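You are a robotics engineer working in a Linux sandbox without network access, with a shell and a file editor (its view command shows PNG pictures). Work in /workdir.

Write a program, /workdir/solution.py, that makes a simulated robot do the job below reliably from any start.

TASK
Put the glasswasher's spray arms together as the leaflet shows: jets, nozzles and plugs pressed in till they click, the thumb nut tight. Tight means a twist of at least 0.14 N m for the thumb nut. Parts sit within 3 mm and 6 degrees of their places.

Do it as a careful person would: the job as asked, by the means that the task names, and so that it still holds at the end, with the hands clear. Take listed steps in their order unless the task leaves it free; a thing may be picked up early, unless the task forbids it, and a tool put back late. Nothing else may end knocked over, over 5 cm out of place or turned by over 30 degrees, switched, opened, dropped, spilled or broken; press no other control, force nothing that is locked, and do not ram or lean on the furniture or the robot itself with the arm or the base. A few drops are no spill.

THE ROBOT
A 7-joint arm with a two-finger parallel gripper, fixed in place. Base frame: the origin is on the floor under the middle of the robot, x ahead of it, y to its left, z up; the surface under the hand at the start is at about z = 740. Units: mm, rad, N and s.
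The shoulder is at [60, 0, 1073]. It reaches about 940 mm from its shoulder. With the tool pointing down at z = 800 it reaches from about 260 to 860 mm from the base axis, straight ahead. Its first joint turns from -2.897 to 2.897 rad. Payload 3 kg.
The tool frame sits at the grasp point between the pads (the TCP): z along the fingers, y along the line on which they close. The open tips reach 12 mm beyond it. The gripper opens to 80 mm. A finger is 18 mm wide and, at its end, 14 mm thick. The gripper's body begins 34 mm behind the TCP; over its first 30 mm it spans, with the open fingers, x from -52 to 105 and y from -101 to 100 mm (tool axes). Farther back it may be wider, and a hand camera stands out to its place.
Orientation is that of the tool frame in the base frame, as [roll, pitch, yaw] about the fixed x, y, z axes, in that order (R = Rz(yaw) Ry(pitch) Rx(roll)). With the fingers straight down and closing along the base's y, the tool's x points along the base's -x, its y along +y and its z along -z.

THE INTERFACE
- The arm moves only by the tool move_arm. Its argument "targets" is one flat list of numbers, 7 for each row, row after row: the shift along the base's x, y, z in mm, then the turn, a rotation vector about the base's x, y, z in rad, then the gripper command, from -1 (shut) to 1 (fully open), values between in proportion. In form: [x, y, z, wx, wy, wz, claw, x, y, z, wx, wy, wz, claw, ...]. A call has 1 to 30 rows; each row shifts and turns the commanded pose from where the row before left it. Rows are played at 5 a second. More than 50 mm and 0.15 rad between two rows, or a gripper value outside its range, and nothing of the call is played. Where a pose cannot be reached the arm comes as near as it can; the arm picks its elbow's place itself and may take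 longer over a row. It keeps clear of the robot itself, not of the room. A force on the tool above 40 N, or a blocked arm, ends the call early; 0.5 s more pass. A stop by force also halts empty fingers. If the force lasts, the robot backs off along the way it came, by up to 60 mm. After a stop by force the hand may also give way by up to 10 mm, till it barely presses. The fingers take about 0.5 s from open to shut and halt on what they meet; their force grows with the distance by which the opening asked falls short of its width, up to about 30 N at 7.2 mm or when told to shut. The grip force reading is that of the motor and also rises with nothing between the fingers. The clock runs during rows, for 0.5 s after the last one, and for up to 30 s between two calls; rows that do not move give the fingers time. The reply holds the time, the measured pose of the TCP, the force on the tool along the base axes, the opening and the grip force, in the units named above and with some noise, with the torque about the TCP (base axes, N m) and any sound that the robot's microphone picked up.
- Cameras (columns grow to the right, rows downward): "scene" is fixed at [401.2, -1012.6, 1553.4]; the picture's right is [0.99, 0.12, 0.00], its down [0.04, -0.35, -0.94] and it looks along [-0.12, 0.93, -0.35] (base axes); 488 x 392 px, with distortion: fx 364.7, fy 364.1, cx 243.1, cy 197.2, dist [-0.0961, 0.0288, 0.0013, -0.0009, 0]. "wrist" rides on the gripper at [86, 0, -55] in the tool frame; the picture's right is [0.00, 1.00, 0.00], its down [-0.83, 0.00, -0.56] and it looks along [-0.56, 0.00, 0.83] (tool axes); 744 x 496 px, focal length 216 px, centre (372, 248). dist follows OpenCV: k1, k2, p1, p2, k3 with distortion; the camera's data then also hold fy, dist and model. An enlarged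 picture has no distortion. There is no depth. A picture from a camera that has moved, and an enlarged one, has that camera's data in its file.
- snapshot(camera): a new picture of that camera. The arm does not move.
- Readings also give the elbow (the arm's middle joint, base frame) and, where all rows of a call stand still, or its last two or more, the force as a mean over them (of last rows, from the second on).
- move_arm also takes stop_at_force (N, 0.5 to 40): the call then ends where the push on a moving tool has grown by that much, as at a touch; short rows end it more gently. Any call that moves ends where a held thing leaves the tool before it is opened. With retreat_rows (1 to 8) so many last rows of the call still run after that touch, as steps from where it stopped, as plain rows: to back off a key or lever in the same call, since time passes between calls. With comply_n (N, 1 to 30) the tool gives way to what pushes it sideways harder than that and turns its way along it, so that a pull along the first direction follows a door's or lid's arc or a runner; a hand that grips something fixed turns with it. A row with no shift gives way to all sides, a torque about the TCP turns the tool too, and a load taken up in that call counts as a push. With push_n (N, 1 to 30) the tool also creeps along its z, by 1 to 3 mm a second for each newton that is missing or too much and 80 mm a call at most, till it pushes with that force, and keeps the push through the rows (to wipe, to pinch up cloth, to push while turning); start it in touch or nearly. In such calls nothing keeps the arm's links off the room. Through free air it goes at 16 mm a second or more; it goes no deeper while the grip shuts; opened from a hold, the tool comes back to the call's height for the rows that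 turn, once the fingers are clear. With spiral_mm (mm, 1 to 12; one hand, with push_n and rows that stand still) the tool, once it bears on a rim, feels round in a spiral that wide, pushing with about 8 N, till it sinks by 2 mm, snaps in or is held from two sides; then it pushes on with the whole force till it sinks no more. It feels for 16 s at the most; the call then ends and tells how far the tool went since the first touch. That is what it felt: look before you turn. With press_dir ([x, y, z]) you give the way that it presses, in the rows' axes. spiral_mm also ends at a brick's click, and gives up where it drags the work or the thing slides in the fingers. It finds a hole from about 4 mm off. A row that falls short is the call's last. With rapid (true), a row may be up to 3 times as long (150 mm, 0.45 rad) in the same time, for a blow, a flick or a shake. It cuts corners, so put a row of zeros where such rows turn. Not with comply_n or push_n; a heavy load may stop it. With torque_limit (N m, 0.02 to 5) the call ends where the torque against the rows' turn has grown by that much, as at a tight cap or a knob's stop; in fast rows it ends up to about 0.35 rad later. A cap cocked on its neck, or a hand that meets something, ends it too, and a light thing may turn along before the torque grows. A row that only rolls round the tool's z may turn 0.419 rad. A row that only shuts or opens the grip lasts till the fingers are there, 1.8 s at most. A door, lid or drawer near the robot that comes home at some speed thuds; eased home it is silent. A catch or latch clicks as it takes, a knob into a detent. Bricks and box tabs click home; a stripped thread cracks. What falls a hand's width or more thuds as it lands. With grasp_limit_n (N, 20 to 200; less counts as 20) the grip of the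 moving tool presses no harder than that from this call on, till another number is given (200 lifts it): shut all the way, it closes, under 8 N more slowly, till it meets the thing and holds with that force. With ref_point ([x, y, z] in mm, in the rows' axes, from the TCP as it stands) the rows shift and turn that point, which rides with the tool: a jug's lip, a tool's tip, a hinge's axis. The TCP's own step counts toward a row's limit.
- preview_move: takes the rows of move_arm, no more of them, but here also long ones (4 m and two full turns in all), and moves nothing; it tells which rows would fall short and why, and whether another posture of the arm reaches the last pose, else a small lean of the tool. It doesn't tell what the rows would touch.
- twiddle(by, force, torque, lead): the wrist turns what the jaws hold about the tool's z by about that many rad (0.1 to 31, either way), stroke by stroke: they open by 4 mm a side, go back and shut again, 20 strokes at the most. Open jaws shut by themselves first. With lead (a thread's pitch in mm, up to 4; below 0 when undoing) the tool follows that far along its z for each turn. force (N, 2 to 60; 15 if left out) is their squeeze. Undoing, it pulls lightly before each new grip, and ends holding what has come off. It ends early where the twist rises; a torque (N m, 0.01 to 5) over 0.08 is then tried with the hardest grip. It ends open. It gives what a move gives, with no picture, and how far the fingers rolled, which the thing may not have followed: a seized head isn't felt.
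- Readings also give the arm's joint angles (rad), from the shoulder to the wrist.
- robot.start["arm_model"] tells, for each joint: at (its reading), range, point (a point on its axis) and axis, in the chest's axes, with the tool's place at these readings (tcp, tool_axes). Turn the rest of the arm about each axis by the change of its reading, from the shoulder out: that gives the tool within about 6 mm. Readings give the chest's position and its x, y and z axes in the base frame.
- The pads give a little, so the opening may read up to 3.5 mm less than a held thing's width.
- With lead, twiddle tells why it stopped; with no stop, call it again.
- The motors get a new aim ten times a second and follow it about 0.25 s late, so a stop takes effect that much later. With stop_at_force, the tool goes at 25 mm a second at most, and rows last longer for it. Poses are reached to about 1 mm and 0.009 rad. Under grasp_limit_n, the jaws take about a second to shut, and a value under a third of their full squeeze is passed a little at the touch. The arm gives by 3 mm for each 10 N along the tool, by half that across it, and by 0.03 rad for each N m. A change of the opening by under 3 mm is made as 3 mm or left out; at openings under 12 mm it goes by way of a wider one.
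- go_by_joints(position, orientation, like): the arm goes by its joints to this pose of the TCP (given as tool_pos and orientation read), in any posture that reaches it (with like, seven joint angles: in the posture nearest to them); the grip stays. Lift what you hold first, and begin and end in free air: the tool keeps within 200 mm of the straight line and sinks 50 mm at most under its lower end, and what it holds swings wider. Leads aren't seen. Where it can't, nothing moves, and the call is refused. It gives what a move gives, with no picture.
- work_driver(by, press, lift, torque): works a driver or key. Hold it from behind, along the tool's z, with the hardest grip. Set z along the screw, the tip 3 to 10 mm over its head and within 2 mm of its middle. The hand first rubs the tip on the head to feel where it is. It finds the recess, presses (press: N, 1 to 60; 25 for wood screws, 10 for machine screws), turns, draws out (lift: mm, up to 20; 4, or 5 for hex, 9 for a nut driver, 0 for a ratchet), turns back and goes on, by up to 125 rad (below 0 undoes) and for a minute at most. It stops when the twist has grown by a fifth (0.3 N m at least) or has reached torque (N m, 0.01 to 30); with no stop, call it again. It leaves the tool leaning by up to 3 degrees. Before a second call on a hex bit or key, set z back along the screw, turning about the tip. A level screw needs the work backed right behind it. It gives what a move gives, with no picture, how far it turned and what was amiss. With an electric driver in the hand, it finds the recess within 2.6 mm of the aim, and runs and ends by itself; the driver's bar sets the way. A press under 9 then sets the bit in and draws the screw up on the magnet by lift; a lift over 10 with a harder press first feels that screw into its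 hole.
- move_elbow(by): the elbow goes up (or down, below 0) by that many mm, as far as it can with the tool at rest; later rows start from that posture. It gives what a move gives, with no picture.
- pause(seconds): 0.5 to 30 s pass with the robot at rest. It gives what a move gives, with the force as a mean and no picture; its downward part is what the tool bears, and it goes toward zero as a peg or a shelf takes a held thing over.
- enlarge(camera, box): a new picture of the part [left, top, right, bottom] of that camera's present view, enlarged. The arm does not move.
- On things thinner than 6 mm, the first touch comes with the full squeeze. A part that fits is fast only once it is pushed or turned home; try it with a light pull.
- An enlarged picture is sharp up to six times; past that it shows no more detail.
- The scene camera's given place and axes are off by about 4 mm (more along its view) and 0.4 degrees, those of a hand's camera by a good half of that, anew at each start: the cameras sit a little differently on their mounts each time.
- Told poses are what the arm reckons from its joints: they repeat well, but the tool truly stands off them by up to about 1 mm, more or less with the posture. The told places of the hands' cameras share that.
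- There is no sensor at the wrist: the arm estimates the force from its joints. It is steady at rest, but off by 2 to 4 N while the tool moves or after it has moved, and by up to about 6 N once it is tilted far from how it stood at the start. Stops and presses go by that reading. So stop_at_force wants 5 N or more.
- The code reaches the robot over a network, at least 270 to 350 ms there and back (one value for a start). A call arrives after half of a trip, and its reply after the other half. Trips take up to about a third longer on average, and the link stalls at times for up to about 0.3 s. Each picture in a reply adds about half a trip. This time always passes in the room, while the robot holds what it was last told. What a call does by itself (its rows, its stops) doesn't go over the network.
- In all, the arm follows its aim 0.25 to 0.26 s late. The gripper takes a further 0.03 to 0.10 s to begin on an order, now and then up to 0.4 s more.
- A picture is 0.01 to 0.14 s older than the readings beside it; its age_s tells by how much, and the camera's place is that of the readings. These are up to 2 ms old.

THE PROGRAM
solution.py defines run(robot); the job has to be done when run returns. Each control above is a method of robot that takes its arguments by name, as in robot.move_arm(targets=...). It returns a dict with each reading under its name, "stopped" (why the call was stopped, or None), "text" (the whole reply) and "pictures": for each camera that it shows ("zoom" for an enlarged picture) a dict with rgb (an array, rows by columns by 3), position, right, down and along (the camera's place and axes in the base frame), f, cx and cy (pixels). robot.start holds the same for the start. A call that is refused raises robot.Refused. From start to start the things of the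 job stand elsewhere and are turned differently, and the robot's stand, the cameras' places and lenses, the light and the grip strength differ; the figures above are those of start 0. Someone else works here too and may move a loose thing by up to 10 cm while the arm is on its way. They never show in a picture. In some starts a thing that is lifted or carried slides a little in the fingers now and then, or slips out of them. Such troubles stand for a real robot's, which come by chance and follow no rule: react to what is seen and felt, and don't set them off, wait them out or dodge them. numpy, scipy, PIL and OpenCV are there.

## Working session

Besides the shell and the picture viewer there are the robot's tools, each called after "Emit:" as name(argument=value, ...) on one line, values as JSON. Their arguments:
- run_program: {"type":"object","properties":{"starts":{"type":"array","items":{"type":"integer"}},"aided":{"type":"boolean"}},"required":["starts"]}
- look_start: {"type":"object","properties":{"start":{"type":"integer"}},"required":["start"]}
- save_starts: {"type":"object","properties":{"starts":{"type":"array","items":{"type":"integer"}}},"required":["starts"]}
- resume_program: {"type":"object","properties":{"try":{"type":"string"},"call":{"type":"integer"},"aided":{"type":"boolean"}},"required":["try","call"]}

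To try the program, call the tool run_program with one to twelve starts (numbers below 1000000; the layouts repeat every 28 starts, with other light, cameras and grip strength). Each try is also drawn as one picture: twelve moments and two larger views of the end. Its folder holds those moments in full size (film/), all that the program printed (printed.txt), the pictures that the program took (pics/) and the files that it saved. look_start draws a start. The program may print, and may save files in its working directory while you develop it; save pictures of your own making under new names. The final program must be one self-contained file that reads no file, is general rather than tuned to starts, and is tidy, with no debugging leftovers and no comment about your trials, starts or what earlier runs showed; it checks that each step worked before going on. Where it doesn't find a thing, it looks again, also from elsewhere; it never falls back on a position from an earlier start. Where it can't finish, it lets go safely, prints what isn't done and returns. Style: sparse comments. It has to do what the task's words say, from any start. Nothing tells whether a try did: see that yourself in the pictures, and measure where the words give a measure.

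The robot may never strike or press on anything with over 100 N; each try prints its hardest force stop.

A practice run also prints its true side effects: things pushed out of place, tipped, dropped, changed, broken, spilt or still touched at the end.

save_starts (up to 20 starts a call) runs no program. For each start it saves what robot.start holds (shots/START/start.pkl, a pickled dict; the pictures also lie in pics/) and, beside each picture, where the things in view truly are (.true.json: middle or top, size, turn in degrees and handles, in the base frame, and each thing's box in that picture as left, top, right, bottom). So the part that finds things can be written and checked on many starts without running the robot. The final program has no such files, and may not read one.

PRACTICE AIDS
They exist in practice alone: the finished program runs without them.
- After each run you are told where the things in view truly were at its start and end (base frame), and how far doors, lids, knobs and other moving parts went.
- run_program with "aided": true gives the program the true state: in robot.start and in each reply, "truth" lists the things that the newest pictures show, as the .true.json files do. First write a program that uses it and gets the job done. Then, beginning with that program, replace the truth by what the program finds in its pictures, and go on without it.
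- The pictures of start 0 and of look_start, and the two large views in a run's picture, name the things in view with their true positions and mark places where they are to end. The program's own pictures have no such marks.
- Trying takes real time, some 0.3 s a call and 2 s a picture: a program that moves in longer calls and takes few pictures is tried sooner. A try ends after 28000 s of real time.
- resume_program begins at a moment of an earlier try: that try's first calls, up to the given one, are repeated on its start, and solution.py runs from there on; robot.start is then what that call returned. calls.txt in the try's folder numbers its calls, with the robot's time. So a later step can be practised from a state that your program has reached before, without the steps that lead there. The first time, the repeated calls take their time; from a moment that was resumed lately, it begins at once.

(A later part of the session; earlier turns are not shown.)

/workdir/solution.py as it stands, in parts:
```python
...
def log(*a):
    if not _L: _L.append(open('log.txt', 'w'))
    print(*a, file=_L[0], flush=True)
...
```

Emit:
run_program(starts=[40,41,42,43,44,45,46,47,48,49,50,51])

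```text
start 40: the program ran to its end; ended at 2183 s after 1096 calls; force stops 0; side effects: none; picture: runs/024_start40/film.png
truly, at the start (base frame, mm): spray arm hub middle [480.0, 516.0, 806.0], turned 85.0 degrees; wash arm middle [283.0, 623.0, 772.0], turned 43.0 degrees; rinse arm middle [215.0, 696.0, 753.0], turned 43.0 degrees; bearing bush middle [675.0, 279.0, 750.0], turned -45.0 degrees; arm spacer middle [726.0, 214.0, 754.0], turned 38.0 degrees; thrust washer middle [720.0, 381.0, 749.0], turned 143.0 degrees; wash jet middle [569.0, 247.0, 759.0], turned 144.0 degrees; wash jet middle [583.0, 138.0, 761.0], turned -45.0 degrees; wash jet middle [869.0, 267.0, 763.0], turned -137.0 degrees; wash jet middle [646.0, 30.0, 759.0], turned 11.0 degrees; wash jet middle [823.0, 219.0, 756.0], turned 137.0 degrees; wash jet middle [814.0, 130.0, 752.0], turned 13.0 degrees; end plug middle [711.0, 320.0, 756.0], turned 89.0 degrees; end plug middle [713.0, 72.0, 760.0], turned -148.0 degrees; rinse nozzle middle [612.0, 63.0, 752.0], turned -162.0 degrees; rinse nozzle middle [538.0, 86.0, 748.0], turned -139.0 degrees
truly, at the end (base frame, mm): spray arm hub middle [480.0, 517.0, 806.0], turned 86.0 degrees; wash arm middle [480.0, 516.0, 816.0], turned -15.0 degrees; rinse arm middle [480.0, 516.0, 837.0], turned -105.0 degrees; arm spacer middle [480.0, 516.0, 818.0], turned 35.0 degrees; thrust washer middle [720.0, 381.0, 749.0], turned 143.0 degrees; wash jet middle [551.0, 497.0, 812.0], turned -143.0 degrees; wash jet middle [519.0, 506.0, 812.0], turned -44.0 degrees; wash jet middle [378.0, 543.0, 812.0], turned -48.0 degrees; wash jet middle [410.0, 535.0, 812.0], turned 24.0 degrees; wash jet middle [582.0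, 489.0, 812.0], turned 69.0 degrees; end plug middle [614.0, 480.0, 811.0], turned 87.0 degrees; end plug middle [346.0, 552.0, 811.0], turned -89.0 degrees; rinse nozzle middle [497.0, 578.0, 850.0], turned 175.0 degrees; rinse nozzle middle [463.0, 453.0, 850.0], turned 180.0 degrees; rinse nozzle middle [512.0, 636.0, 850.0], turned 68.0 degrees; rinse nozzle middle [448.0, 395.0, 850.0], turned -11.0 degrees
Not done: there is no way to take the thrust washer; not fitted: 1 x thrust washer, 1 x thumb nut

start 41: the program ran to its end; ended at 1515 s after 725 calls; force stops 0; side effects: none; picture: runs/024_start41/film.png
truly, at the start (base frame, mm): spray arm hub middle [6.0, 684.0, 806.0], turned -6.0 degrees; bearing bush middle [430.0, 637.0, 750.0], turned -30.0 degrees; arm spacer middle [380.0, 625.0, 754.0], turned 0.0 degrees; thrust washer middle [302.0, 644.0, 749.0], turned -96.0 degrees; wash jet middle [227.0, 540.0, 760.0], turned 21.0 degrees; wash jet middle [330.0, 427.0, 760.0], turned -69.0 degrees; wash jet middle [269.0, 427.0, 760.0], turned -48.0 degrees; wash jet middle [315.0, 505.0, 761.0], turned 0.0 degrees; wash jet middle [454.0, 541.0, 756.0], turned 95.0 degrees; wash jet middle [346.0, 744.0, 756.0], turned 156.0 degrees; end plug middle [267.0, 709.0, 756.0], turned 145.0 degrees; end plug middle [295.0, 734.0, 756.0], turned -155.0 degrees; rinse nozzle middle [365.0, 460.0, 762.0], turned 0.0 degrees; rinse nozzle middle [450.0, 447.0, 752.0], turned 179.0 degrees; rinse nozzle middle [365.0, 505.0, 762.0], turned 0.0 degrees; rinse nozzle middle [373.0, 429.0, 752.0], turned 102.0 degrees
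truly, at the end (base frame, mm): spray arm hub middle [6.0, 684.0, 806.0], turned -7.0 degrees; wash arm middle [6.0, 683.0, 816.0], turned 28.0 degrees; rinse arm middle [6.0, 683.0, 837.0], turned 118.0 degrees; arm spacer middle [6.0, 684.0, 818.0], turned -172.0 degrees; thrust washer middle [6.0, 684.0, 851.0], turned -67.0 degrees; wash jet middle [41.0, 702.0, 812.0], turned -114.0 degrees; wash jet middle [-58.0, 649.0, 812.0], turned -75.0 degrees; wash jet middle [70.0, 718.0, 812.0], turned -97.0 degrees; wash jet middle [-87.0, 633.0, 812.0], turned 4.0 degrees; wash jet middle [99.0, 734.0, 812.0], turned 158.0 degrees; wash jet middle [-29.0, 664.0, 812.0], turned 101.0 degrees; end plug middle [128.0, 749.0, 811.0], turned 55.0 degrees; end plug middle [-116.0, 618.0, 811.0], turned -134.0 degrees; rinse nozzle middle [-54.0, 794.0, 850.0], turned 143.0 degrees; rinse nozzle middle [36.0, 626.0, 850.0], turned -99.0 degrees; rinse nozzle middle [65.0, 573.0, 850.0], turned 27.0 degrees
The spray arms are assembled.

start 42: the program ran to its end; ended at 1372 s after 589 calls; force stops 0; side effects: none; picture: runs/024_start42/film.png
truly, at the start (base frame, mm): spray arm hub middle [443.0, 625.0, 806.0], turned 23.0 degrees; wash arm middle [239.0, 737.0, 772.0], turned 48.0 degrees; rinse arm middle [164.0, 804.0, 753.0], turned 48.0 degrees; bearing bush middle [659.0, 331.0, 750.0], turned 7.0 degrees; arm spacer middle [738.0, 293.0, 754.0], turned -18.0 degrees; thrust washer middle [680.0, 484.0, 749.0], turned -115.0 degrees; wash jet middle [628.0, 124.0, 756.0], turned 180.0 degrees; wash jet middle [523.0, 223.0, 756.0], turned 125.0 degrees; wash jet middle [585.0, 421.0, 763.0], turned -169.0 degrees; wash jet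 middle [580.0, 276.0, 761.0], turned -45.0 degrees; wash jet middle [747.0, 427.0, 756.0], turned 81.0 degrees; wash jet middle [472.0, 308.0, 763.0], turned 21.0 degrees; end plug middle [833.0, 339.0, 756.0], turned -95.0 degrees; end plug middle [550.0, 369.0, 756.0], turned 10.0 degrees; rinse nozzle middle [590.0, 156.0, 752.0], turned 46.0 degrees; rinse nozzle middle [615.0, 240.0, 762.0], turned -45.0 degrees
truly, at the end (base frame, mm): spray arm hub middle [443.0, 625.0, 806.0], turned 23.0 degrees; wash arm middle [443.0, 624.0, 816.0], turned 62.0 degrees; rinse arm middle [164.0, 804.0, 753.0], turned 48.0 degrees; arm spacer middle [741.0, 292.0, 754.0], turned -17.0 degrees; thrust washer middle [681.0, 483.0, 749.0], turned -114.0 degrees; end plug middle [842.0, 347.0, 756.0], turned -29.0 degrees; thumb nut middle [792.0, 375.0, 754.0], turned -20.0 degrees; jet tray middle [656.0, 313.0, 749.0], turned -44.0 degrees; spray arm leaflet middle [751.0, 660.0, 873.0], turned -51.0 degrees
Not done: the part is not where it was; not fitted: 1 x rinse arm, 1 x arm spacer, 1 x thrust washer, 1 x thumb nut, 2 x end plug, 4 x rinse nozzle

start 43: the program ran to its end; ended at 1474 s after 712 calls; force stops 0; side effects: none; picture: runs/024_start43/film.png
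truly, at the start (base frame, mm): spray arm hub middle [66.0, 583.0, 806.0], turned -50.0 degrees; wash arm middle [-162.0, 608.0, 772.0], turned 92.0 degrees; rinse arm middle [-262.0, 604.0, 753.0], turned 92.0 degrees; bearing bush middle [335.0, 626.0, 750.0], turned -1.0 degrees; arm spacer middle [470.0, 642.0, 754.0], turned -177.0 degrees; thrust washer middle [490.0, 714.0, 749.0], turned 14.0 degrees; wash jet middle [215.0, 484.0, 750.0], turned -37.0 degrees; wash jet middle [367.0, 460.0, 761.0], turned -1.0 degrees; wash jet middle [290.0, 607.0, 756.0], turned 7.0 degrees; wash jet middle [368.0, 505.0, 761.0], turned -1.0 degrees; wash jet middle [403.0, 646.0, 756.0], turned -152.0 degrees; wash jet middle [320.0, 733.0, 754.0], turned -1.0 degrees; end plug middle [283.0, 544.0, 757.0], turned -107.0 degrees; end plug middle [326.0, 702.0, 756.0], turned 47.0 degrees; rinse nozzle middle [469.0, 429.0, 752.0], turned 115.0 degrees; rinse nozzle middle [368.0, 431.0, 752.0], turned 76.0 degrees
truly, at the end (base frame, mm): spray arm hub middle [66.0, 583.0, 806.0], turned -50.0 degrees; wash arm middle [67.0, 583.0, 816.0], turned 52.0 degrees; rinse arm middle [67.0, 583.0, 837.0], turned 142.0 degrees; bearing bush middle [66.0, 583.0, 782.0], turned -85.0 degrees; arm spacer middle [67.0, 583.0, 818.0], turned -53.0 degrees; thrust washer middle [66.0, 583.0, 851.0], turned -102.0 degrees; wash jet middle [112.0, 640.0, 812.0], turned 90.0 degrees; wash jet middle [1.0, 500.0, 812.0], turned 27.0 degrees; wash jet middle [42.0, 552.0, 812.0], turned 178.0 degrees; wash jet middle [133.0, 666.0, 812.0], turned 20.0 degrees; wash jet middle [92.0, 614.0, 812.0], turned -128.0 degrees; wash jet middle [22.0, 526.0, 812.0], turned -104.0 degrees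; end plug middle [-19.0, 474.0, 811.0], turned -21.0 degrees; end plug middle [153.0, 692.0, 811.0], turned 63.0 degrees; rinse nozzle middle [118.0, 543.0, 850.0], turned 147.0 degrees; rinse nozzle middle [16.0, 623.0, 850.0], turned -46.0 degrees
solution.py:1731: UserWarning: Gimbal lock detected. Setting third angle to zero since it is not possible to uniquely determine all angles.
  hand.travel(self.bench.things(), p + 70 * R[:, 1] * (seat.shape in ARMS), R, self.plan.put_q)
The spray arms are assembled.

start 44: the program ran to its end; ended at 1375 s after 668 calls; force stops 0; side effects: none; picture: runs/024_start44/film.png
truly, at the start (base frame, mm): spray arm hub middle [6.0, 658.0, 806.0], turned 23.0 degrees; wash arm middle [-218.0, 647.0, 772.0], turned 97.0 degrees; rinse arm middle [-317.0, 636.0, 753.0], turned 97.0 degrees; bearing bush middle [207.0, 652.0, 750.0], turned 125.0 degrees; arm spacer middle [314.0, 662.0, 754.0], turned -21.0 degrees; thrust washer middle [204.0, 774.0, 749.0], turned -32.0 degrees; wash jet middle [283.0, 743.0, 756.0], turned 129.0 degrees; wash jet middle [367.0, 477.0, 759.0], turned 57.0 degrees; wash jet middle [178.0, 535.0, 756.0], turned 56.0 degrees; wash jet middle [265.0, 555.0, 761.0], turned 0.0 degrees; wash jet middle [402.0, 576.0, 756.0], turned -57.0 degrees; wash jet middle [406.0, 720.0, 756.0], turned -18.0 degrees; end plug middle [167.0, 714.0, 763.0], turned 56.0 degrees; end plug middle [146.0, 811.0, 752.0], turned -135.0 degrees; rinse nozzle middle [252.0, 477.0, 755.0], turned 92.0 degrees; rinse nozzle middle [365.0, 510.0, 762.0], turned 0.0 degrees
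truly, at the end (base frame, mm): spray arm hub middle [6.0, 658.0, 806.0], turned 23.0 degrees; wash arm middle [5.0, 659.0, 816.0], turned 78.0 degrees; rinse arm middle [5.0, 659.0, 837.0], turned 168.0 degrees; bearing bush middle [6.0, 659.0, 782.0], turned -140.0 degrees; arm spacer middle [5.0, 659.0, 818.0], turned -123.0 degrees; thrust washer middle [6.0, 658.0, 851.0], turned -38.0 degrees; wash jet middle [-3.0, 620.0, 812.0], turned -176.0 degrees; wash jet middle [-10.0, 588.0, 812.0], turned 69.0 degrees; wash jet middle [-17.0, 555.0, 812.0], turned -33.0 degrees; wash jet middle [28.0, 763.0, 812.0], turned 28.0 degrees; wash jet middle [21.0, 730.0, 812.0], turned 46.0 degrees; wash jet middle [14.0, 698.0, 812.0], turned -148.0 degrees; end plug middle [-24.0, 523.0, 811.0], turned 74.0 degrees; end plug middle [35.0, 795.0, 811.0], turned -168.0 degrees; rinse nozzle middle [69.0, 645.0, 850.0], turned 177.0 degrees; rinse nozzle middle [127.0, 633.0, 850.0], turned 17.0 degrees
The spray arms are assembled.

start 45: the program ran to its end; ended at 1251 s after 615 calls; force stops 0; side effects: none; picture: runs/024_start45/film.png
truly, at the start (base frame, mm): spray arm hub middle [60.0, 544.0, 806.0], turned 117.0 degrees; wash arm middle [-172.0, 547.0, 772.0], turned 100.0 degrees; rinse arm middle [-230.0, 552.0, 753.0], turned 98.0 degrees; bearing bush middle [383.0, 700.0, 750.0], turned 66.0 degrees; arm spacer middle [527.0, 660.0, 754.0], turned -79.0 degrees; thrust washer middle [313.0, 347.0, 745.0], turned -78.0 degrees; wash jet middle [389.0, 627.0, 756.0], turned 51.0 degrees; wash jet middle [399.0, 427.0, 761.0], turned -2.0 degrees; wash jet middle [440.0, 708.0, 756.0], turned -123.0 degrees; wash jet middle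 [401.0, 472.0, 761.0], turned -2.0 degrees; wash jet middle [575.0, 437.0, 752.0], turned 69.0 degrees; wash jet middle [365.0, 355.0, 752.0], turned 18.0 degrees; end plug middle [474.0, 662.0, 756.0], turned -108.0 degrees; end plug middle [313.0, 474.0, 756.0], turned -34.0 degrees; rinse nozzle middle [449.0, 425.0, 762.0], turned -2.0 degrees; rinse nozzle middle [516.0, 394.0, 752.0], turned 86.0 degrees
truly, at the end (base frame, mm): spray arm hub middle [60.0, 544.0, 806.0], turned 117.0 degrees; wash arm middle [60.0, 544.0, 816.0], turned 60.0 degrees; rinse arm middle [60.0, 545.0, 837.0], turned 150.0 degrees; arm spacer middle [60.0, 544.0, 818.0], turned -161.0 degrees; thrust washer middle [60.0, 543.0, 851.0], turned -41.0 degrees; wash jet middle [96.0, 608.0, 812.0], turned 75.0 degrees; wash jet middle [8.0, 452.0, 812.0], turned 47.0 degrees; wash jet middle [80.0, 579.0, 812.0], turned 97.0 degrees; wash jet middle [40.0, 509.0, 812.0], turned 179.0 degrees; wash jet middle [24.0, 481.0, 812.0], turned 153.0 degrees; wash jet middle [112.0, 636.0, 812.0], turned 55.0 degrees; end plug middle [129.0, 665.0, 811.0], turned -79.0 degrees; end plug middle [-9.0, 423.0, 811.0], turned 62.0 degrees; rinse nozzle middle [168.0, 483.0, 850.0], turned 24.0 degrees; rinse nozzle middle [3.0, 577.0, 850.0], turned -94.0 degrees; rinse nozzle middle [-49.0, 606.0, 850.0], turned 49.0 degrees
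The spray arms are assembled.

start 46: the program ran to its end; ended at 1655 s after 780 calls; force stops 0; side effects: none; picture: runs/024_start46/film.png
truly, at the start (base frame, mm): spray arm hub middle [364.0, 443.0, 806.0], turned 173.0 degrees; wash arm middle [223.0, 667.0, 772.0], turned 44.0 degrees; rinse arm middle [131.0, 776.0, 753.0], turned -140.0 degrees; bearing bush middle [655.0, 306.0, 750.0], turned 131.0 degrees; arm spacer middle [689.0, 246.0, 754.0], turned -115.0 degrees; thrust washer middle [715.0, 374.0, 749.0], turned 104.0 degrees; wash jet middle [473.0, 309.0, 752.0], turned -59.0 degrees; wash jet middle [605.0, 67.0, 756.0], turned 17.0 degrees; wash jet middle [717.0, 42.0, 750.0], turned -149.0 degrees; wash jet middle [531.0, 142.0, 756.0], turned 120.0 degrees; wash jet middle [653.0, 390.0, 756.0], turned 156.0 degrees; wash jet middle [854.0, 353.0, 752.0], turned 55.0 degrees; end plug middle [819.0, 209.0, 752.0], turned -12.0 degrees; end plug middle [743.0, 209.0, 756.0], turned 57.0 degrees; rinse nozzle middle [583.0, 138.0, 762.0], turned -45.0 degrees; rinse nozzle middle [619.0, 103.0, 762.0], turned -45.0 degrees
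truly, at the end (base frame, mm): spray arm hub middle [364.0, 443.0, 806.0], turned 173.0 degrees; wash arm middle [364.0, 443.0, 816.0], turned 20.0 degrees; rinse arm middle [365.0, 443.0, 837.0], turned 110.0 degrees; bearing bush middle [364.0, 444.0, 782.0], turned 59.0 degrees; arm spacer middle [364.0, 443.0, 818.0], turned -155.0 degrees; thrust washer middle [364.0, 444.0, 851.0], turned 132.0 degrees; wash jet middle [265.0, 408.0, 812.0], turned 6.0 degrees; wash jet middle [464.0, 479.0, 812.0], turned 68.0 degrees; wash jet middle [296.0, 419.0, 812.0], turned 161.0 degrees; wash jet middle [327.0, 430.0, 812.0], turned -123.0 degrees; wash jet middle [402.0, 457.0, 812.0], turned 162.0 degrees; wash jet middle [433.0, 468.0, 812.0], turned 87.0 degrees; end plug middle [495.0, 490.0, 811.0], turned 67.0 degrees; end plug middle [233.0, 397.0, 811.0], turned -17.0 degrees; rinse nozzle middle [323.0, 561.0, 850.0], turned 15.0 degrees; rinse nozzle middle [407.0, 326.0, 850.0], turned -8.0 degrees
The spray arms are assembled.

start 47: the program ran to its end; ended at 1722 s after 829 calls; force stops 0; side effects: none; picture: runs/024_start47/film.png
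truly, at the start (base frame, mm): spray arm hub middle [36.0, 640.0, 806.0], turned -140.0 degrees; wash arm middle [-179.0, 593.0, 772.0], turned 94.0 degrees; rinse arm middle [-298.0, 603.0, 753.0], turned 89.0 degrees; bearing bush middle [342.0, 627.0, 750.0], turned 3.0 degrees; arm spacer middle [442.0, 631.0, 754.0], turned 2.0 degrees; thrust washer middle [245.0, 726.0, 745.0], turned -31.0 degrees; wash jet middle [293.0, 538.0, 759.0], turned -157.0 degrees; wash jet middle [521.0, 526.0, 756.0], turned 140.0 degrees; wash jet middle [512.0, 608.0, 756.0], turned -72.0 degrees; wash jet middle [382.0, 508.0, 761.0], turned 2.0 degrees; wash jet middle [334.0, 598.0, 757.0], turned 76.0 degrees; wash jet middle [336.0, 683.0, 756.0], turned 72.0 degrees; end plug middle [283.0, 488.0, 763.0], turned 114.0 degrees; end plug middle [480.0, 557.0, 761.0], turned 2.0 degrees; rinse nozzle middle [432.0, 431.0, 755.0], turned 32.0 degrees; rinse nozzle middle [499.0, 439.0, 752.0], turned 92.0 degrees
truly, at the end (base frame, mm): spray arm hub middle [36.0, 640.0, 806.0], turned -140.0 degrees; wash arm middle [36.0, 640.0, 816.0], turned 148.0 degrees; rinse arm middle [35.0, 640.0, 837.0], turned -122.0 degrees; bearing bush middle [36.0, 640.0, 782.0], turned 41.0 degrees; arm spacer middle [36.0, 640.0, 818.0], turned -42.0 degrees; thrust washer middle [37.0, 640.0, 851.0], turned 40.0 degrees; wash jet middle [98.0, 601.0, 812.0], turned -78.0 degrees; wash jet middle [-54.0, 697.0, 812.0], turned -113.0 degrees; wash jet middle [2.0, 661.0, 812.0], turned 27.0 degrees; wash jet middle [125.0, 583.0, 812.0], turned 54.0 degrees; wash jet middle [-26.0, 679.0, 812.0], turned -52.0 degrees; wash jet middle [70.0, 619.0, 812.0], turned -20.0 degrees;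 end plug middle [153.0, 566.0, 811.0], turned 161.0 degrees; end plug middle [-82.0, 714.0, 811.0], turned 75.0 degrees; rinse nozzle middle [-31.0, 534.0, 850.0], turned -24.0 degrees; rinse nozzle middle [1.0, 585.0, 850.0], turned -94.0 degrees
The spray arms are assembled.

start 48: the program ran to its end; ended at 1348 s after 673 calls; force stops 0; side effects: none; picture: runs/024_start48/film.png
truly, at the start (base frame, mm): spray arm hub middle [29.0, 662.0, 806.0], turned -156.0 degrees; wash arm middle [-259.0, 587.0, 772.0], turned 89.0 degrees; rinse arm middle [-359.0, 588.0, 753.0], turned 89.0 degrees; bearing bush middle [319.0, 598.0, 750.0], turned 3.0 degrees; arm spacer middle [351.0, 700.0, 754.0], turned 156.0 degrees; thrust washer middle [195.0, 655.0, 745.0], turned 67.0 degrees; wash jet middle [253.0, 694.0, 756.0], turned -10.0 degrees; wash jet middle [454.0, 443.0, 756.0], turned 158.0 degrees; wash jet middle [226.0, 501.0, 756.0], turned -53.0 degrees; wash jet middle [315.0, 505.0, 761.0], turned 0.0 degrees; wash jet middle [436.0, 606.0, 756.0], turned 60.0 degrees; end plug middle [273.0, 744.0, 756.0], turned 161.0 degrees; end plug middle [479.0, 525.0, 752.0], turned -86.0 degrees; rinse nozzle middle [365.0, 428.0, 752.0], turned 115.0 degrees; rinse nozzle middle [415.0, 460.0, 762.0], turned 0.0 degrees; rinse nozzle middle [365.0, 505.0, 762.0], turned 0.0 degrees
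truly, at the end (base frame, mm): spray arm hub middle [29.0, 662.0, 806.0], turned -156.0 degrees; wash arm middle [29.0, 663.0, 816.0], turned 39.0 degrees; rinse arm middle [29.0, 664.0, 837.0], turned 129.0 degrees; arm spacer middle [28.0, 664.0, 818.0], turned -8.0 degrees; thrust washer middle [29.0, 662.0, 851.0], turned -3.0 degrees; wash jet middle [86.0, 709.0, 812.0], turned 7.0 degrees; wash jet middle [60.0, 688.0, 812.0], turned -176.0 degrees; wash jet middle [111.0, 730.0, 812.0], turned 22.0 degrees; wash jet middle [-2.0, 638.0, 812.0], turned 162.0 degrees; wash jet middle [-54.0, 597.0, 812.0], turned -120.0 degrees; wash jet middle [-28.0, 617.0, 812.0], turned 87.0 degrees; end plug middle [137.0, 750.0, 811.0], turned 180.0 degrees; end plug middle [-79.0, 576.0, 811.0], turned -3.0 degrees; rinse nozzle middle [-12.0, 714.0, 850.0], turned 100.0 degrees; rinse nozzle middle [107.0, 566.0, 850.0], turned 38.0 degrees; rinse nozzle middle [-50.0, 761.0, 850.0], turned 39.0 degrees
The spray arms are assembled.

start 49: the program ran to its end; ended at 1340 s after 648 calls; force stops 0; side effects: none; picture: runs/024_start49/film.png
truly, at the start (base frame, mm): spray arm hub middle [22.0, 545.0, 806.0], turned 173.0 degrees; wash arm middle [-245.0, 524.0, 772.0], turned 80.0 degrees; rinse arm middle [-299.0, 534.0, 753.0], turned -100.0 degrees; bearing bush middle [366.0, 674.0, 750.0], turned -171.0 degrees; arm spacer middle [380.0, 563.0, 754.0], turned -85.0 degrees; thrust washer middle [254.0, 651.0, 749.0], turned -1.0 degrees; wash jet middle [154.0, 631.0, 752.0], turned 71.0 degrees; wash jet middle [286.0, 414.0, 761.0], turned -1.0 degrees; wash jet middle [143.0, 695.0, 752.0], turned 22.0 degrees; wash jet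 middle [286.0, 459.0, 761.0], turned -1.0 degrees; wash jet middle [305.0, 679.0, 756.0], turned -54.0 degrees; wash jet middle [128.0, 431.0, 750.0], turned 63.0 degrees; end plug middle [424.0, 393.0, 756.0], turned 59.0 degrees; end plug middle [258.0, 755.0, 752.0], turned 165.0 degrees; rinse nozzle middle [336.0, 413.0, 762.0], turned -1.0 degrees; rinse nozzle middle [330.0, 383.0, 752.0], turned 69.0 degrees
truly, at the end (base frame, mm): spray arm hub middle [22.0, 546.0, 806.0], turned 173.0 degrees; wash arm middle [22.0, 546.0, 816.0], turned 92.0 degrees; rinse arm middle [23.0, 546.0, 837.0], turned 2.0 degrees; arm spacer middle [22.0, 546.0, 818.0], turned 19.0 degrees; thrust washer middle [22.0, 546.0, 851.0], turned 21.0 degrees; wash jet middle [23.0, 506.0, 812.0], turned -137.0 degrees; wash jet middle [19.0, 652.0, 812.0], turned 53.0 degrees; wash jet middle [20.0, 619.0, 812.0], turned 116.0 degrees; wash jet middle [25.0, 440.0, 812.0], turned 30.0 degrees; wash jet middle [21.0, 586.0, 812.0], turned -35.0 degrees; wash jet middle [24.0, 473.0, 812.0], turned 18.0 degrees; end plug middle [18.0, 685.0, 811.0], turned 152.0 degrees; end plug middle [26.0, 407.0, 811.0], turned 72.0 degrees; rinse nozzle middle [-102.0, 542.0, 850.0], turned 32.0 degrees; rinse nozzle middle [-42.0, 544.0, 850.0], turned -159.0 degrees; rinse nozzle middle [148.0, 549.0, 850.0], turned 16.0 degrees
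The spray arms are assembled.

start 50: the program ran to its end; ended at 1765 s after 808 calls; force stops 0; side effects: none; picture: runs/024_start50/film.png
truly, at the start (base frame, mm): spray arm hub middle [99.0, 603.0, 806.0], turned 138.0 degrees; wash arm middle [-157.0, 658.0, 772.0], turned 91.0 degrees; rinse arm middle [-257.0, 657.0, 753.0], turned 91.0 degrees; bearing bush middle [347.0, 666.0, 750.0], turned -18.0 degrees; arm spacer middle [430.0, 675.0, 754.0], turned 0.0 degrees; thrust washer middle [371.0, 733.0, 749.0], turned -34.0 degrees; wash jet middle [303.0, 477.0, 760.0], turned 154.0 degrees; wash jet middle [365.0, 510.0, 761.0], turned 0.0 degrees; wash jet middle [532.0, 552.0, 752.0], turned 39.0 degrees; wash jet middle [365.0, 555.0, 761.0], turned 0.0 degrees; wash jet middle [250.0, 664.0, 752.0], turned 6.0 degrees; wash jet middle [553.0, 635.0, 752.0], turned -71.0 degrees; end plug middle [496.0, 479.0, 756.0], turned 87.0 degrees; end plug middle [398.0, 747.0, 756.0], turned 169.0 degrees; rinse nozzle middle [390.0, 479.0, 752.0], turned 90.0 degrees; rinse nozzle middle [465.0, 510.0, 762.0], turned 0.0 degrees
truly, at the end (base frame, mm): spray arm hub middle [99.0, 603.0, 806.0], turned 137.0 degrees; wash arm middle [99.0, 604.0, 816.0], turned 133.0 degrees; rinse arm middle [99.0, 605.0, 837.0], turned 43.0 degrees; arm spacer middle [99.0, 604.0, 818.0], turned -84.0 degrees; thrust washer middle [99.0, 604.0, 851.0], turned -33.0 degrees; wash jet middle [149.0, 551.0, 812.0], turned 100.0 degrees; wash jet middle [171.0, 527.0, 812.0], turned 37.0 degrees; wash jet middle [72.0, 633.0, 812.0], turned 126.0 degrees; wash jet middle [27.0, 682.0, 812.0], turned 38.0 degrees; wash jet middle [126.0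, 575.0, 812.0], turned -6.0 degrees; wash jet middle [49.0, 658.0, 812.0], turned -145.0 degrees; end plug middle [4.0, 706.0, 811.0], turned -14.0 degrees; end plug middle [194.0, 502.0, 811.0], turned 142.0 degrees; rinse nozzle middle [146.0, 649.0, 850.0], turned 8.0 degrees; rinse nozzle middle [190.0, 690.0, 850.0], turned -8.0 degrees; rinse nozzle middle [51.0, 560.0, 850.0], turned -171.0 degrees
Not done: the thumb nut did not come tight

start 51: the program ran to its end; ended at 1241 s after 610 calls; force stops 0; side effects: none; picture: runs/024_start51/film.png
truly, at the start (base frame, mm): spray arm hub middle [432.0, 533.0, 806.0], turned 132.0 degrees; wash arm middle [203.0, 641.0, 772.0], turned 56.0 degrees; rinse arm middle [115.0, 730.0, 753.0], turned 47.0 degrees; bearing bush middle [548.0, 308.0, 750.0], turned -37.0 degrees; arm spacer middle [617.0, 326.0, 754.0], turned 135.0 degrees; thrust washer middle [676.0, 351.0, 749.0], turned -19.0 degrees; wash jet middle [462.0, 380.0, 750.0], turned 1.0 degrees; wash jet middle [530.0, 72.0, 756.0], turned -62.0 degrees; wash jet middle [588.0, 391.0, 756.0], turned -110.0 degrees; wash jet middle [452.0, 148.0, 756.0], turned 121.0 degrees; wash jet middle [438.0, 263.0, 756.0], turned 147.0 degrees; wash jet middle [655.0, 409.0, 763.0], turned -59.0 degrees; end plug middle [650.0, 109.0, 752.0], turned -137.0 degrees; end plug middle [748.0, 262.0, 756.0], turned -115.0 degrees; rinse nozzle middle [513.0, 138.0, 762.0], turned -45.0 degrees; rinse nozzle middle [587.0, 94.0, 752.0], turned 139.0 degrees
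truly, at the end (base frame, mm): spray arm hub middle [432.0, 533.0, 806.0], turned 132.0 degrees; wash arm middle [432.0, 532.0, 816.0], turned -9.0 degrees; rinse arm middle [432.0, 532.0, 837.0], turned 81.0 degrees; bearing bush middle [432.0, 533.0, 782.0], turned -1.0 degrees; arm spacer middle [432.0, 532.0, 818.0], turned 19.0 degrees; thrust washer middle [432.0, 533.0, 851.0], turned 7.0 degrees; wash jet middle [537.0, 515.0, 812.0], turned 143.0 degrees; wash jet middle [471.0, 526.0, 812.0], turned -84.0 degrees; wash jet middle [504.0, 521.0, 812.0], turned -133.0 degrees; wash jet middle [327.0, 549.0, 812.0], turned 101.0 degrees; wash jet middle [392.0, 539.0, 812.0], turned 7.0 degrees; wash jet middle [360.0, 544.0, 812.0], turned -56.0 degrees; end plug middle [295.0, 555.0, 811.0], turned -75.0 degrees; end plug middle [569.0, 510.0, 811.0], turned -111.0 degrees; rinse nozzle middle [452.0, 656.0, 850.0], turned 5.0 degrees; rinse nozzle middle [422.0, 468.0, 850.0], turned -180.0 degrees
The spray arms are assembled.
```

```bash
cd /workdir; cp solution.py /tmp/sol_024.py; cat > dev/lg.sh <<'EOF'
#!/bin/bash
# usage: lg.sh dir [from to] : brief log
f=/workdir/runs/$1/log.txt
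if [ -n "$2" ]; then awk -v a=$2 -v b=$3 '{n=substr($1,2)+0} /^\[[0-9]+\]/ && n>=a && n<=b' $f; else grep -E "${P:-RETRY|False|END|Error|find_stand|thud|left the|File}" $f; fi | sed 's/  */ /g; s/\[ /[/g; s/follow_//; s/look_past_//; s/stopped in row [0-9]*: the force on the tool changed[^|]*/TOUCH/; s/wash //g; s/rinse nozzle/nozzle/g; s/end plug/plug/g; s/===== //'"; s/'//g" | cut -c1-${W:-210}
EOF
for s in $(seq 40 51); do echo "== $s"; W=110 dev/lg.sh 024_start$s | awk '{k=$2 $3 $4 $5 $6 $7 $8 $9} k!=p{print} {p=k}' | head -24; done
```

```text
== 40
[30] read: [527.3 476.4 894.5] F[-1.9 0. 0.1] w0.0 stopped in row 6: the held thing left the tool; the command
[30] RETRY in bring: stopped on the way | [527.3 476.4 894.5] w0.0 stopped in row 6: the held thing left the t
[57] lower_in: False (0, 0) height 83.5 F[-1.1 1.8 1.3] 
[64] lower_in: False (2.5, 0) height 83.2 F[-2.6 1.1 1.4] 
[71] lower_in: False (-2.5, 0) height 82.1 F[-3.3 0.2 0.5] 
[78] lower_in: False (0, 2.2) height 81.2 F[-3.3 0.1 1.9] 
[94] loose: False d[0. 0. 0.] a0.0 s0.58 
[103] RETRY in take: the part is not where it was | [313.9 681.1 1042.5] w28.1 None
[123] lower_in: False (0, 0) height 21.6 F[-5.1 -6.4 -0.4] 
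[223] seated: False jet [517.4 508.2 811.3] t0 s0.52 d[0.06 0.37 2.44] 
[226] seated: False jet [518.4 507.7 811.8] t1 s0.20 d[0.7 -0.5 3.36] 
[228] seated: False jet [519.9 511. 808.7] t1 s0.36 d[1.32 1.2 0.12] 
[230] seated: False jet [516.7 509.9 810.6] t0 s0.11 d[0.49 0.5 2.52] 
[230] RETRY in press_home: the jet is not in its hole | [505.7 518. 974.5] w0.0 None
[321] lower_in: False (0, 0) height 9.9 F[0.7 -0.3 1.7] 
[327] lower_in: False (2.5, 0) height 10.5 F[-1.4 -0.8 1.4] 
[333] lower_in: False (-2.5, 0) height 7.6 F[1. 0.7 2.6] 
[339] lower_in: False (0, 2.2) height 9.7 F[0.1 1.5 2.1] 
[345] lower_in: False (0, -2.2) height 9.5 F[-1.6 -0.3 0.5] 
[351] lower_in: False (5, 0) height 11.1 F[-1.9 -0.8 0.9] 
[357] lower_in: False (-5, 0) height 6.4 F[-2.5 1. 2.9] 
[359] RETRY in bring: the jet does not go into its place | [527.9 506.3 878.3] w19.6 None
[367] lower_in: False (0, 0) height 9.1 F[0.8 2.7 3.4] 
[373] lower_in: False (2.5, 0) height 10.5 F[-1.4 0.7 0.5] 
== 41
END clock 1514.4 cpu 170
== 42
[28] read: [475. 600.2 917.1] F[-5.5 1.8 1.7] w0.0 the held thing left the tool; the commanded pose is now the
[28] RETRY in bring: stopped on the way | [475. 600.2 917.1] w0.0 the held thing left the tool; the commanded 
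[91] read: [239.3 737.7 962.4] F[-1.8 -1.2 1.3] w0.0 stopped in row 5: the held thing left the tool; the comma
[93] RETRY in load: the part slipped out | [383.5 660.8 969.4] w0.0 None
[110] RETRY in bring: pose out of reach | [240.3 738.3 865.3] w21.7 None
[262] seated: False jet [463.9 661.1 807.8] t0 s0.48 d[-0.13 -0.3 -0.03] 
[291] lower_in: False (0, 0) height 4.9 F[-1. -1.6 2. ] 
[302] seated: False jet [476.2 690.4 814.5] t0 s-0.00 d[-1.23 0.65 7.3 ] 
[305] seated: False jet [477.7 690.8 806.3] t1 s-0.03 d[-0.69 0.24 -0.89] 
[307] seated: False jet [476.7 688.7 813. ] t2 s-0.03 d[-1.37 -1.97 5.41] 
[307] RETRY in press_home: the jet is not in its hole | [493.1 678.5 940.6] w0.0 None
[318] loose: False d[0. 0. 0.] a0.0 s0.96 
[327] RETRY in take: the part is not where it was | [567.2 394.3 908.6] w27.0 None
[512] loose: False d[0. 0. 0.] a0.0 s0.96 
[515] RETRY in take: the part is not where it was | [778. 312.8 944.2] w30.1 None
[518] loose: False d[0. 0. 0.] a0.0 s0.96 
[521] RETRY in take: the part is not where it was | [778.1 313.1 943.6] w30.1 None
[524] loose: False d[0. 0. 0.] a0.0 s0.96 
[527] RETRY in take: the part is not where it was | [778.5 312.9 944.1] w30.1 None
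[530] loose: False d[0. 0. 0.] a0.0 s0.96 
[533] RETRY in take: the part is not where it was | [777.5 312.8 944.1] w30.1 None
[536] loose: False d[0. 0. 0.] a0.0 s0.96 
[539] RETRY in take: the part is not where it was | [778.5 312.9 943.7] w30.1 None
[542] loose: False d[0. 0. 0.] a0.0 s0.96 
== 43
[181] lower_in: False (0, 0) height 8.9 F[0.4 0.8 2.6] 
[540] read: [9.8 617.5 867.5] F[-0.9 3.5 -4.6] w22.6 [heard: thud] 
[544] seated: False nozzle [13.5 624.8 844.7] t0 s0.00 d[0.03 0.03 1.46] 
[547] seated: False nozzle [13.7 625. 843.4] t0 s0.00 d[0. 0. 0.04] 
[549] seated: False nozzle [12.9 623.9 843.4] t0 s0.00 d[-0. 0. -0.] 
[551] seated: False nozzle [14.3 624.1 843.8] t0 s0.00 d[0. 0.01 0.18] 
[551] RETRY in press_home: the nozzle is not in its hole | [-0.5 622.2 1009.2] w0.0 None
[678] loose: False d[0. 0. 0.] a0.0 s0.86 
[687] RETRY in take: the part is not where it was | [412.7 706.7 953.9] w39.8 None
END clock 1474.0 cpu 142
== 44
[498] RETRY in take: the grip missed | [251.8 476.5 764.8] w15.7 None
[504] loose: False d[0. 0. 0.] a0.0 s0.91 
[513] RETRY in take: the part is not where it was | [293.9 597.5 908.5] w32.7 None
[618] RETRY in take: the fingers met something | [206.9 775.1 765.2] w40.0 TOUCH
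END clock 1375.1 cpu 157
== 45
[85] lower_in: False (0, 0) height 7.0 F[-1.3 -0.2 2. ] 
[182] lower_in: False (0, 0) height 6.2 F[-1.6 -1.7 4.1] 
[188] lower_in: False (2.5, 0) height 7.3 F[-0.5 -1.2 3.2] 
END clock 1250.6 cpu 118
== 46
[84] lower_in: False (0, 0) height 8.6 F[-0.4 0.7 1.7] 
[90] lower_in: False (2.5, 0) height 9.4 F[0.1 1.4 0.8] 
[288] seated: False jet [402.1 458.6 807.5] t0 s0.35 d[0.24 -0.05 1.08] 
[311] read: [464.2 326.6 902. ] F[-1.8 2.6 0.5] w0.0 the held thing left the tool; the commanded pose is now t
[311] RETRY in bring: stopped on the way | [464.2 326.6 902. ] w0.0 the held thing left the tool; the commande
[395] loose: False d[0. 0. 0.] a0.0 s0.93 
[404] RETRY in take: the part is not where it was | [765.7 213.4 952. ] w29.9 None
[489] lower_in: False (0, 0) height 7.1 F[-1.9 0.1 2.6] 
END clock 1654.9 cpu 198
== 47
[94] loose: False d[0. 0. 0.] a0.0 s0.98 
[103] RETRY in take: the part is not where it was | [351.6 618.8 952.3] w34.0 None
[186] lower_in: False (0, 0) height 7.4 F[-0.9 -2.9 13.1] 
[197] seated: False jet [1.2 659.7 808.6] t0 s0.43 d[0.02 0.12 1.33] 
[256] lower_in: False (0, 0) height 6.3 F[1.8 -3.5 2.6] 
[401] read: [-297.7 601.4 801.9] F[0.1 -0.6 1.1] w0.0 stopped in row 2: the held thing left the tool; the comm
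[401] RETRY in take: the part slipped out | [-297.7 601.4 801.9] w0.0 stopped in row 2: the held thing left th
[503] press_home: False nozzle [0. 65.] 
[593] RETRY in take: the grip missed | [431. 425.8 766. ] w15.3 None
[599] loose: False d[0. 0. 0.] a0.0 s0.90 
[608] RETRY in take: the part is not where it was | [489.7 504. 886.2] w28.3 None
[660] seated: False nozzle [-27.5 533.1 846.8] t2 s-0.01 d[1.45 0.39 2.05] 
[663] seated: False nozzle [-28.4 533.7 846.6] t1 s-0.00 d[0.77 0.54 2.41] 
[665] seated: False nozzle [-29.5 534.2 841. ] t0 s0.00 d[-0.23 1.05 -2.66] 
[667] seated: False nozzle [-28.1 534.2 843.1] t2 s0.00 d[0.18 0.91 -0.16] 
[667] RETRY in press_home: the nozzle is not in its hole | [-44.5 528.9 1009.8] w0.0 None
END clock 1721.8 cpu 209
== 48
[148] seated: False jet [58.6 688.1 810. ] t0 s0.37 d[0.15 -0.15 1.52] 
[183] seated: False jet [-2.9 636.6 807. ] t0 s0.37 d[0.06 -0.21 -0.71] 
[234] RETRY in take: the fingers met something | [195.2 428.6 763.7] w27.0 None
[390] loose: False d[0. 0. 0.] a0.0 s0.96 
[399] RETRY in take: the part is not where it was | [364. 549. 908.7] w22.6 None
[436] press_home: False nozzle [-0. -65.] 
END clock 1348.3 cpu 114
== 49
[189] seated: False jet [21.8 585.1 808.2] t1 s0.56 d[-0.16 0.03 1.14] 
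END clock 1339.5 cpu 140
== 50
[519] press_home: False nozzle [0. 65.] 
[650] stand: False d[0. 0. 0.] r[0. 0. 0.] s0.72 
[653] find_stand: x [101.4 607.3 740.1] t0 s0.60 
[653] RETRY in bring: the hub was moved | [-31.4 558.1 1113.2] w15.8 None
[660] stand: False d[0. 0. 0.] r[0. 0. 0.] s0.48 
[663] find_stand: x [99.8 605.1 738.5] t0 s0.75 
[663] RETRY in bring: the hub was moved | [-32.3 557.8 1113.4] w15.8 None
[719] loose: False d[0. 0. 0.] a0.0 s0.88 
[728] RETRY in take: the part is not where it was | [368. 727.7 954.4] w40.0 None
[799] read: [97.4 605.1 882. ] F[-0.7 -1.5 2.2] w7.3 the grip shut on nothing [heard: thud] 
END clock 1764.6 cpu 190
== 51
[215] seated: False jet [393.3 541.1 808.1] t1 s0.31 d[0.09 -0.22 1. ] 
[352] seated: False arm spacer [432.6 533.5 804.4] t0 s0.90 d[0.12 -0.01 -3.28] 
END clock 1241.0 cpu 128
```

```bash
cd /workdir; W=170 dev/lg.sh 024_start40 19 140 | grep -v "read:.*TOUCH" | head -70; grep -c . runs/024_start40/log.txt; tail -4 runs/024_start40/log.txt | cut -c1-200; cat runs/024_start40/printed.txt
```

```text
[21] loose: True d[-0.2 -1.04 0.84] a0.0 s1.00 
[23] loose: True d[0.22 0.16 0.72] a0.0 s1.00 
[27] take: w37.4 
[30] read: [527.3 476.4 894.5] F[-1.9 0. 0.1] w0.0 stopped in row 6: the held thing left the tool; the commanded pose is [heard: thud] 
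[30] trace: REFUSED go_by_joints 
[30] RETRY in bring: stopped on the way | [527.3 476.4 894.5] w0.0 stopped in row 6: the held thing left the tool; the commanded pose is now the measured one
[38] scan: [554.6 449.2 880.7] 170 new: [bearing bush [577.6 341.3 738.5] t0 s0.63] gone: [] 
[38] next_plan: clock 107.2 bearing bush [577.6 341.3 738.5] t0 s0.63 cost 2.11 w40 tilts 45/45 held [-10. 0. 15.] lift 0.7 seat [0. 0.] at [477. 520. 773.] (7s)
[41] loose: True d[-1.53 0.53 0.28] a0.0 s1.00 
[43] loose: True d[0.15 -0.04 0.14] a0.0 s1.00 
[47] take: w38.1 
[50] load: d[1.22 -1.49 -0.76] r0.0 s0.96 
[50] stand: True d[1.72 -2.47 0.19] r[-0. 0. -0.] s0.78 
[53] load: d[1.45 -1.69 -0.31] r0.0 s0.94 
[53] stand: True d[0.45 0.28 0.35] r[0. -0. 0.] s0.81 
[57] lower_in: False (0, 0) height 83.5 F[-1.1 1.8 1.3] 
[60] load: d[1.41 -1.35 -0.72] r0.0 s0.99 
[60] stand: True d[-0.24 -0.33 0.53] r[-0. 0. -0.] s0.85 
[64] lower_in: False (2.5, 0) height 83.2 F[-2.6 1.1 1.4] 
[67] load: d[1.2 -1.76 -0.33] r0.0 s0.96 
[67] stand: True d[0.26 -0.16 0.68] r[-0. -0. 0.] s0.82 
[71] lower_in: False (-2.5, 0) height 82.1 F[-3.3 0.2 0.5] 
[74] load: d[0.89 -1.47 -0.32] r0.0 s0.97 
[74] stand: True d[0.15 -0.09 0.68] r[-0. 0. -0.] s0.95 
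[78] lower_in: False (0, 2.2) height 81.2 F[-3.3 0.1 1.9] 
[81] load: d[1.07 -1.3 -0.1 ] r0.0 s0.95 
[81] stand: True d[0.16 0.05 0.74] r[-0. 0. 0.] s0.95 
[85] lower_in: True (0, -2.2) height 0.5 F[-5.2 -7.6 6.4] 
[89] stand: True d[-0.29 -1.1 0.8 ] r[0.22 -0.21 -0. ] s0.81 
[89] seated: True bearing bush [479. 516.2 776.4] t0 s0.90 d[0.01 0.32 -0.74] 
[89] next_plan: clock 199.7 arm [277.6 624.8 745.1] t0 s0.58 cost 0.37 w22 tilts 0/0 held [0. 0. 57.] lift 3.5 seat [0. 0.] at [479. 516. 789.] 
[94] loose: False d[0. 0. 0.] a0.0 s0.58 
[103] scan: [277.63 624.81 745.06] 260 new: [arm [280.6 624.8 741.8] t0 s0.75] gone: [arm [277.6 624.8 745.1] t0 s0.58] 
[103] RETRY in take: the part is not where it was | [313.9 681.1 1042.5] w28.1 None
[103] next_plan: clock 226.9 arm [280.6 624.8 741.8] t0 s0.75 cost 0.37 w22 tilts 0/0 held [0. 0. 57.] lift 3.5 seat [0. 0.] at [479. 516. 789.] 
[106] loose: True d[2.67 -1.58 2.07] a0.3 s0.89 
[108] loose: True d[0.39 -0.11 1. ] a0.0 s0.89 
[112] take: w21.8 
[116] load: d[0.96 0.16 -0.13] r-0.7 s0.94 
[116] stand: True d[-0.41 0.58 -0.11] r[-0.17 0.2 -0. ] s0.78 
[119] load: d[1.2 0.01 -0.07] r-0.7 s0.93 
[119] stand: True d[0.71 0.37 -0.69] r[0.03 0.08 0. ] s0.78 
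[123] lower_in: False (0, 0) height 21.6 F[-5.1 -6.4 -0.4] 
[126] load: d[1.57 0.42 -0.07] r-0.2 s0.93 
[126] stand: True d[0.27 0.18 -0.56] r[-0.02 -0.01 0. ] s0.77 
[130] lower_in: True (2.5, 0) height 3.3 F[-4.6 -13. 2.3] 
[134] stand: True d[0.5 0.42 -0.41] r[0.05 -0.01 -0. ] s0.69 
[134] seated: True arm [479.2 515.6 788.3] t0 s0.91 d[-0.9 -1.89 0.94] 
[134] next_plan: clock 288.1 jet [644.2 28.6 754.8] t38 s0.91 cost 0.93 w21 tilts 26/-12 held [-2. 0. 14.] lift 3.0 seat [-73. 0.] at [408. 530. 807.] (6s)
[138] loose: True d[-0.02 -0.62 0.13] a2.8 s0.95 
[140] loose: True d[0.18 -0.16 0.26] a1.0 s0.94 
481
[1085] RETRY in next_plan: there is no way to take the thrust washer | [714.9 380.6 890.5] w0.0 None
[1093] scan: [719.91 382.71 742.35] 70 new: ['thrust washer [720.  382.8 742.1] t0 s0.50'] gone: ['thrust washer [719.9 382.7 742.3] t0 s0.50'] 
[1093] RETRY in next_plan: there is no way to take the thrust washer | [714.3 381.1 889.6] w0.0 None
END clock 2183.2 cpu 300
Not done: there is no way to take the thrust washer; not fitted: 1 x thrust washer, 1 x thumb nut
```

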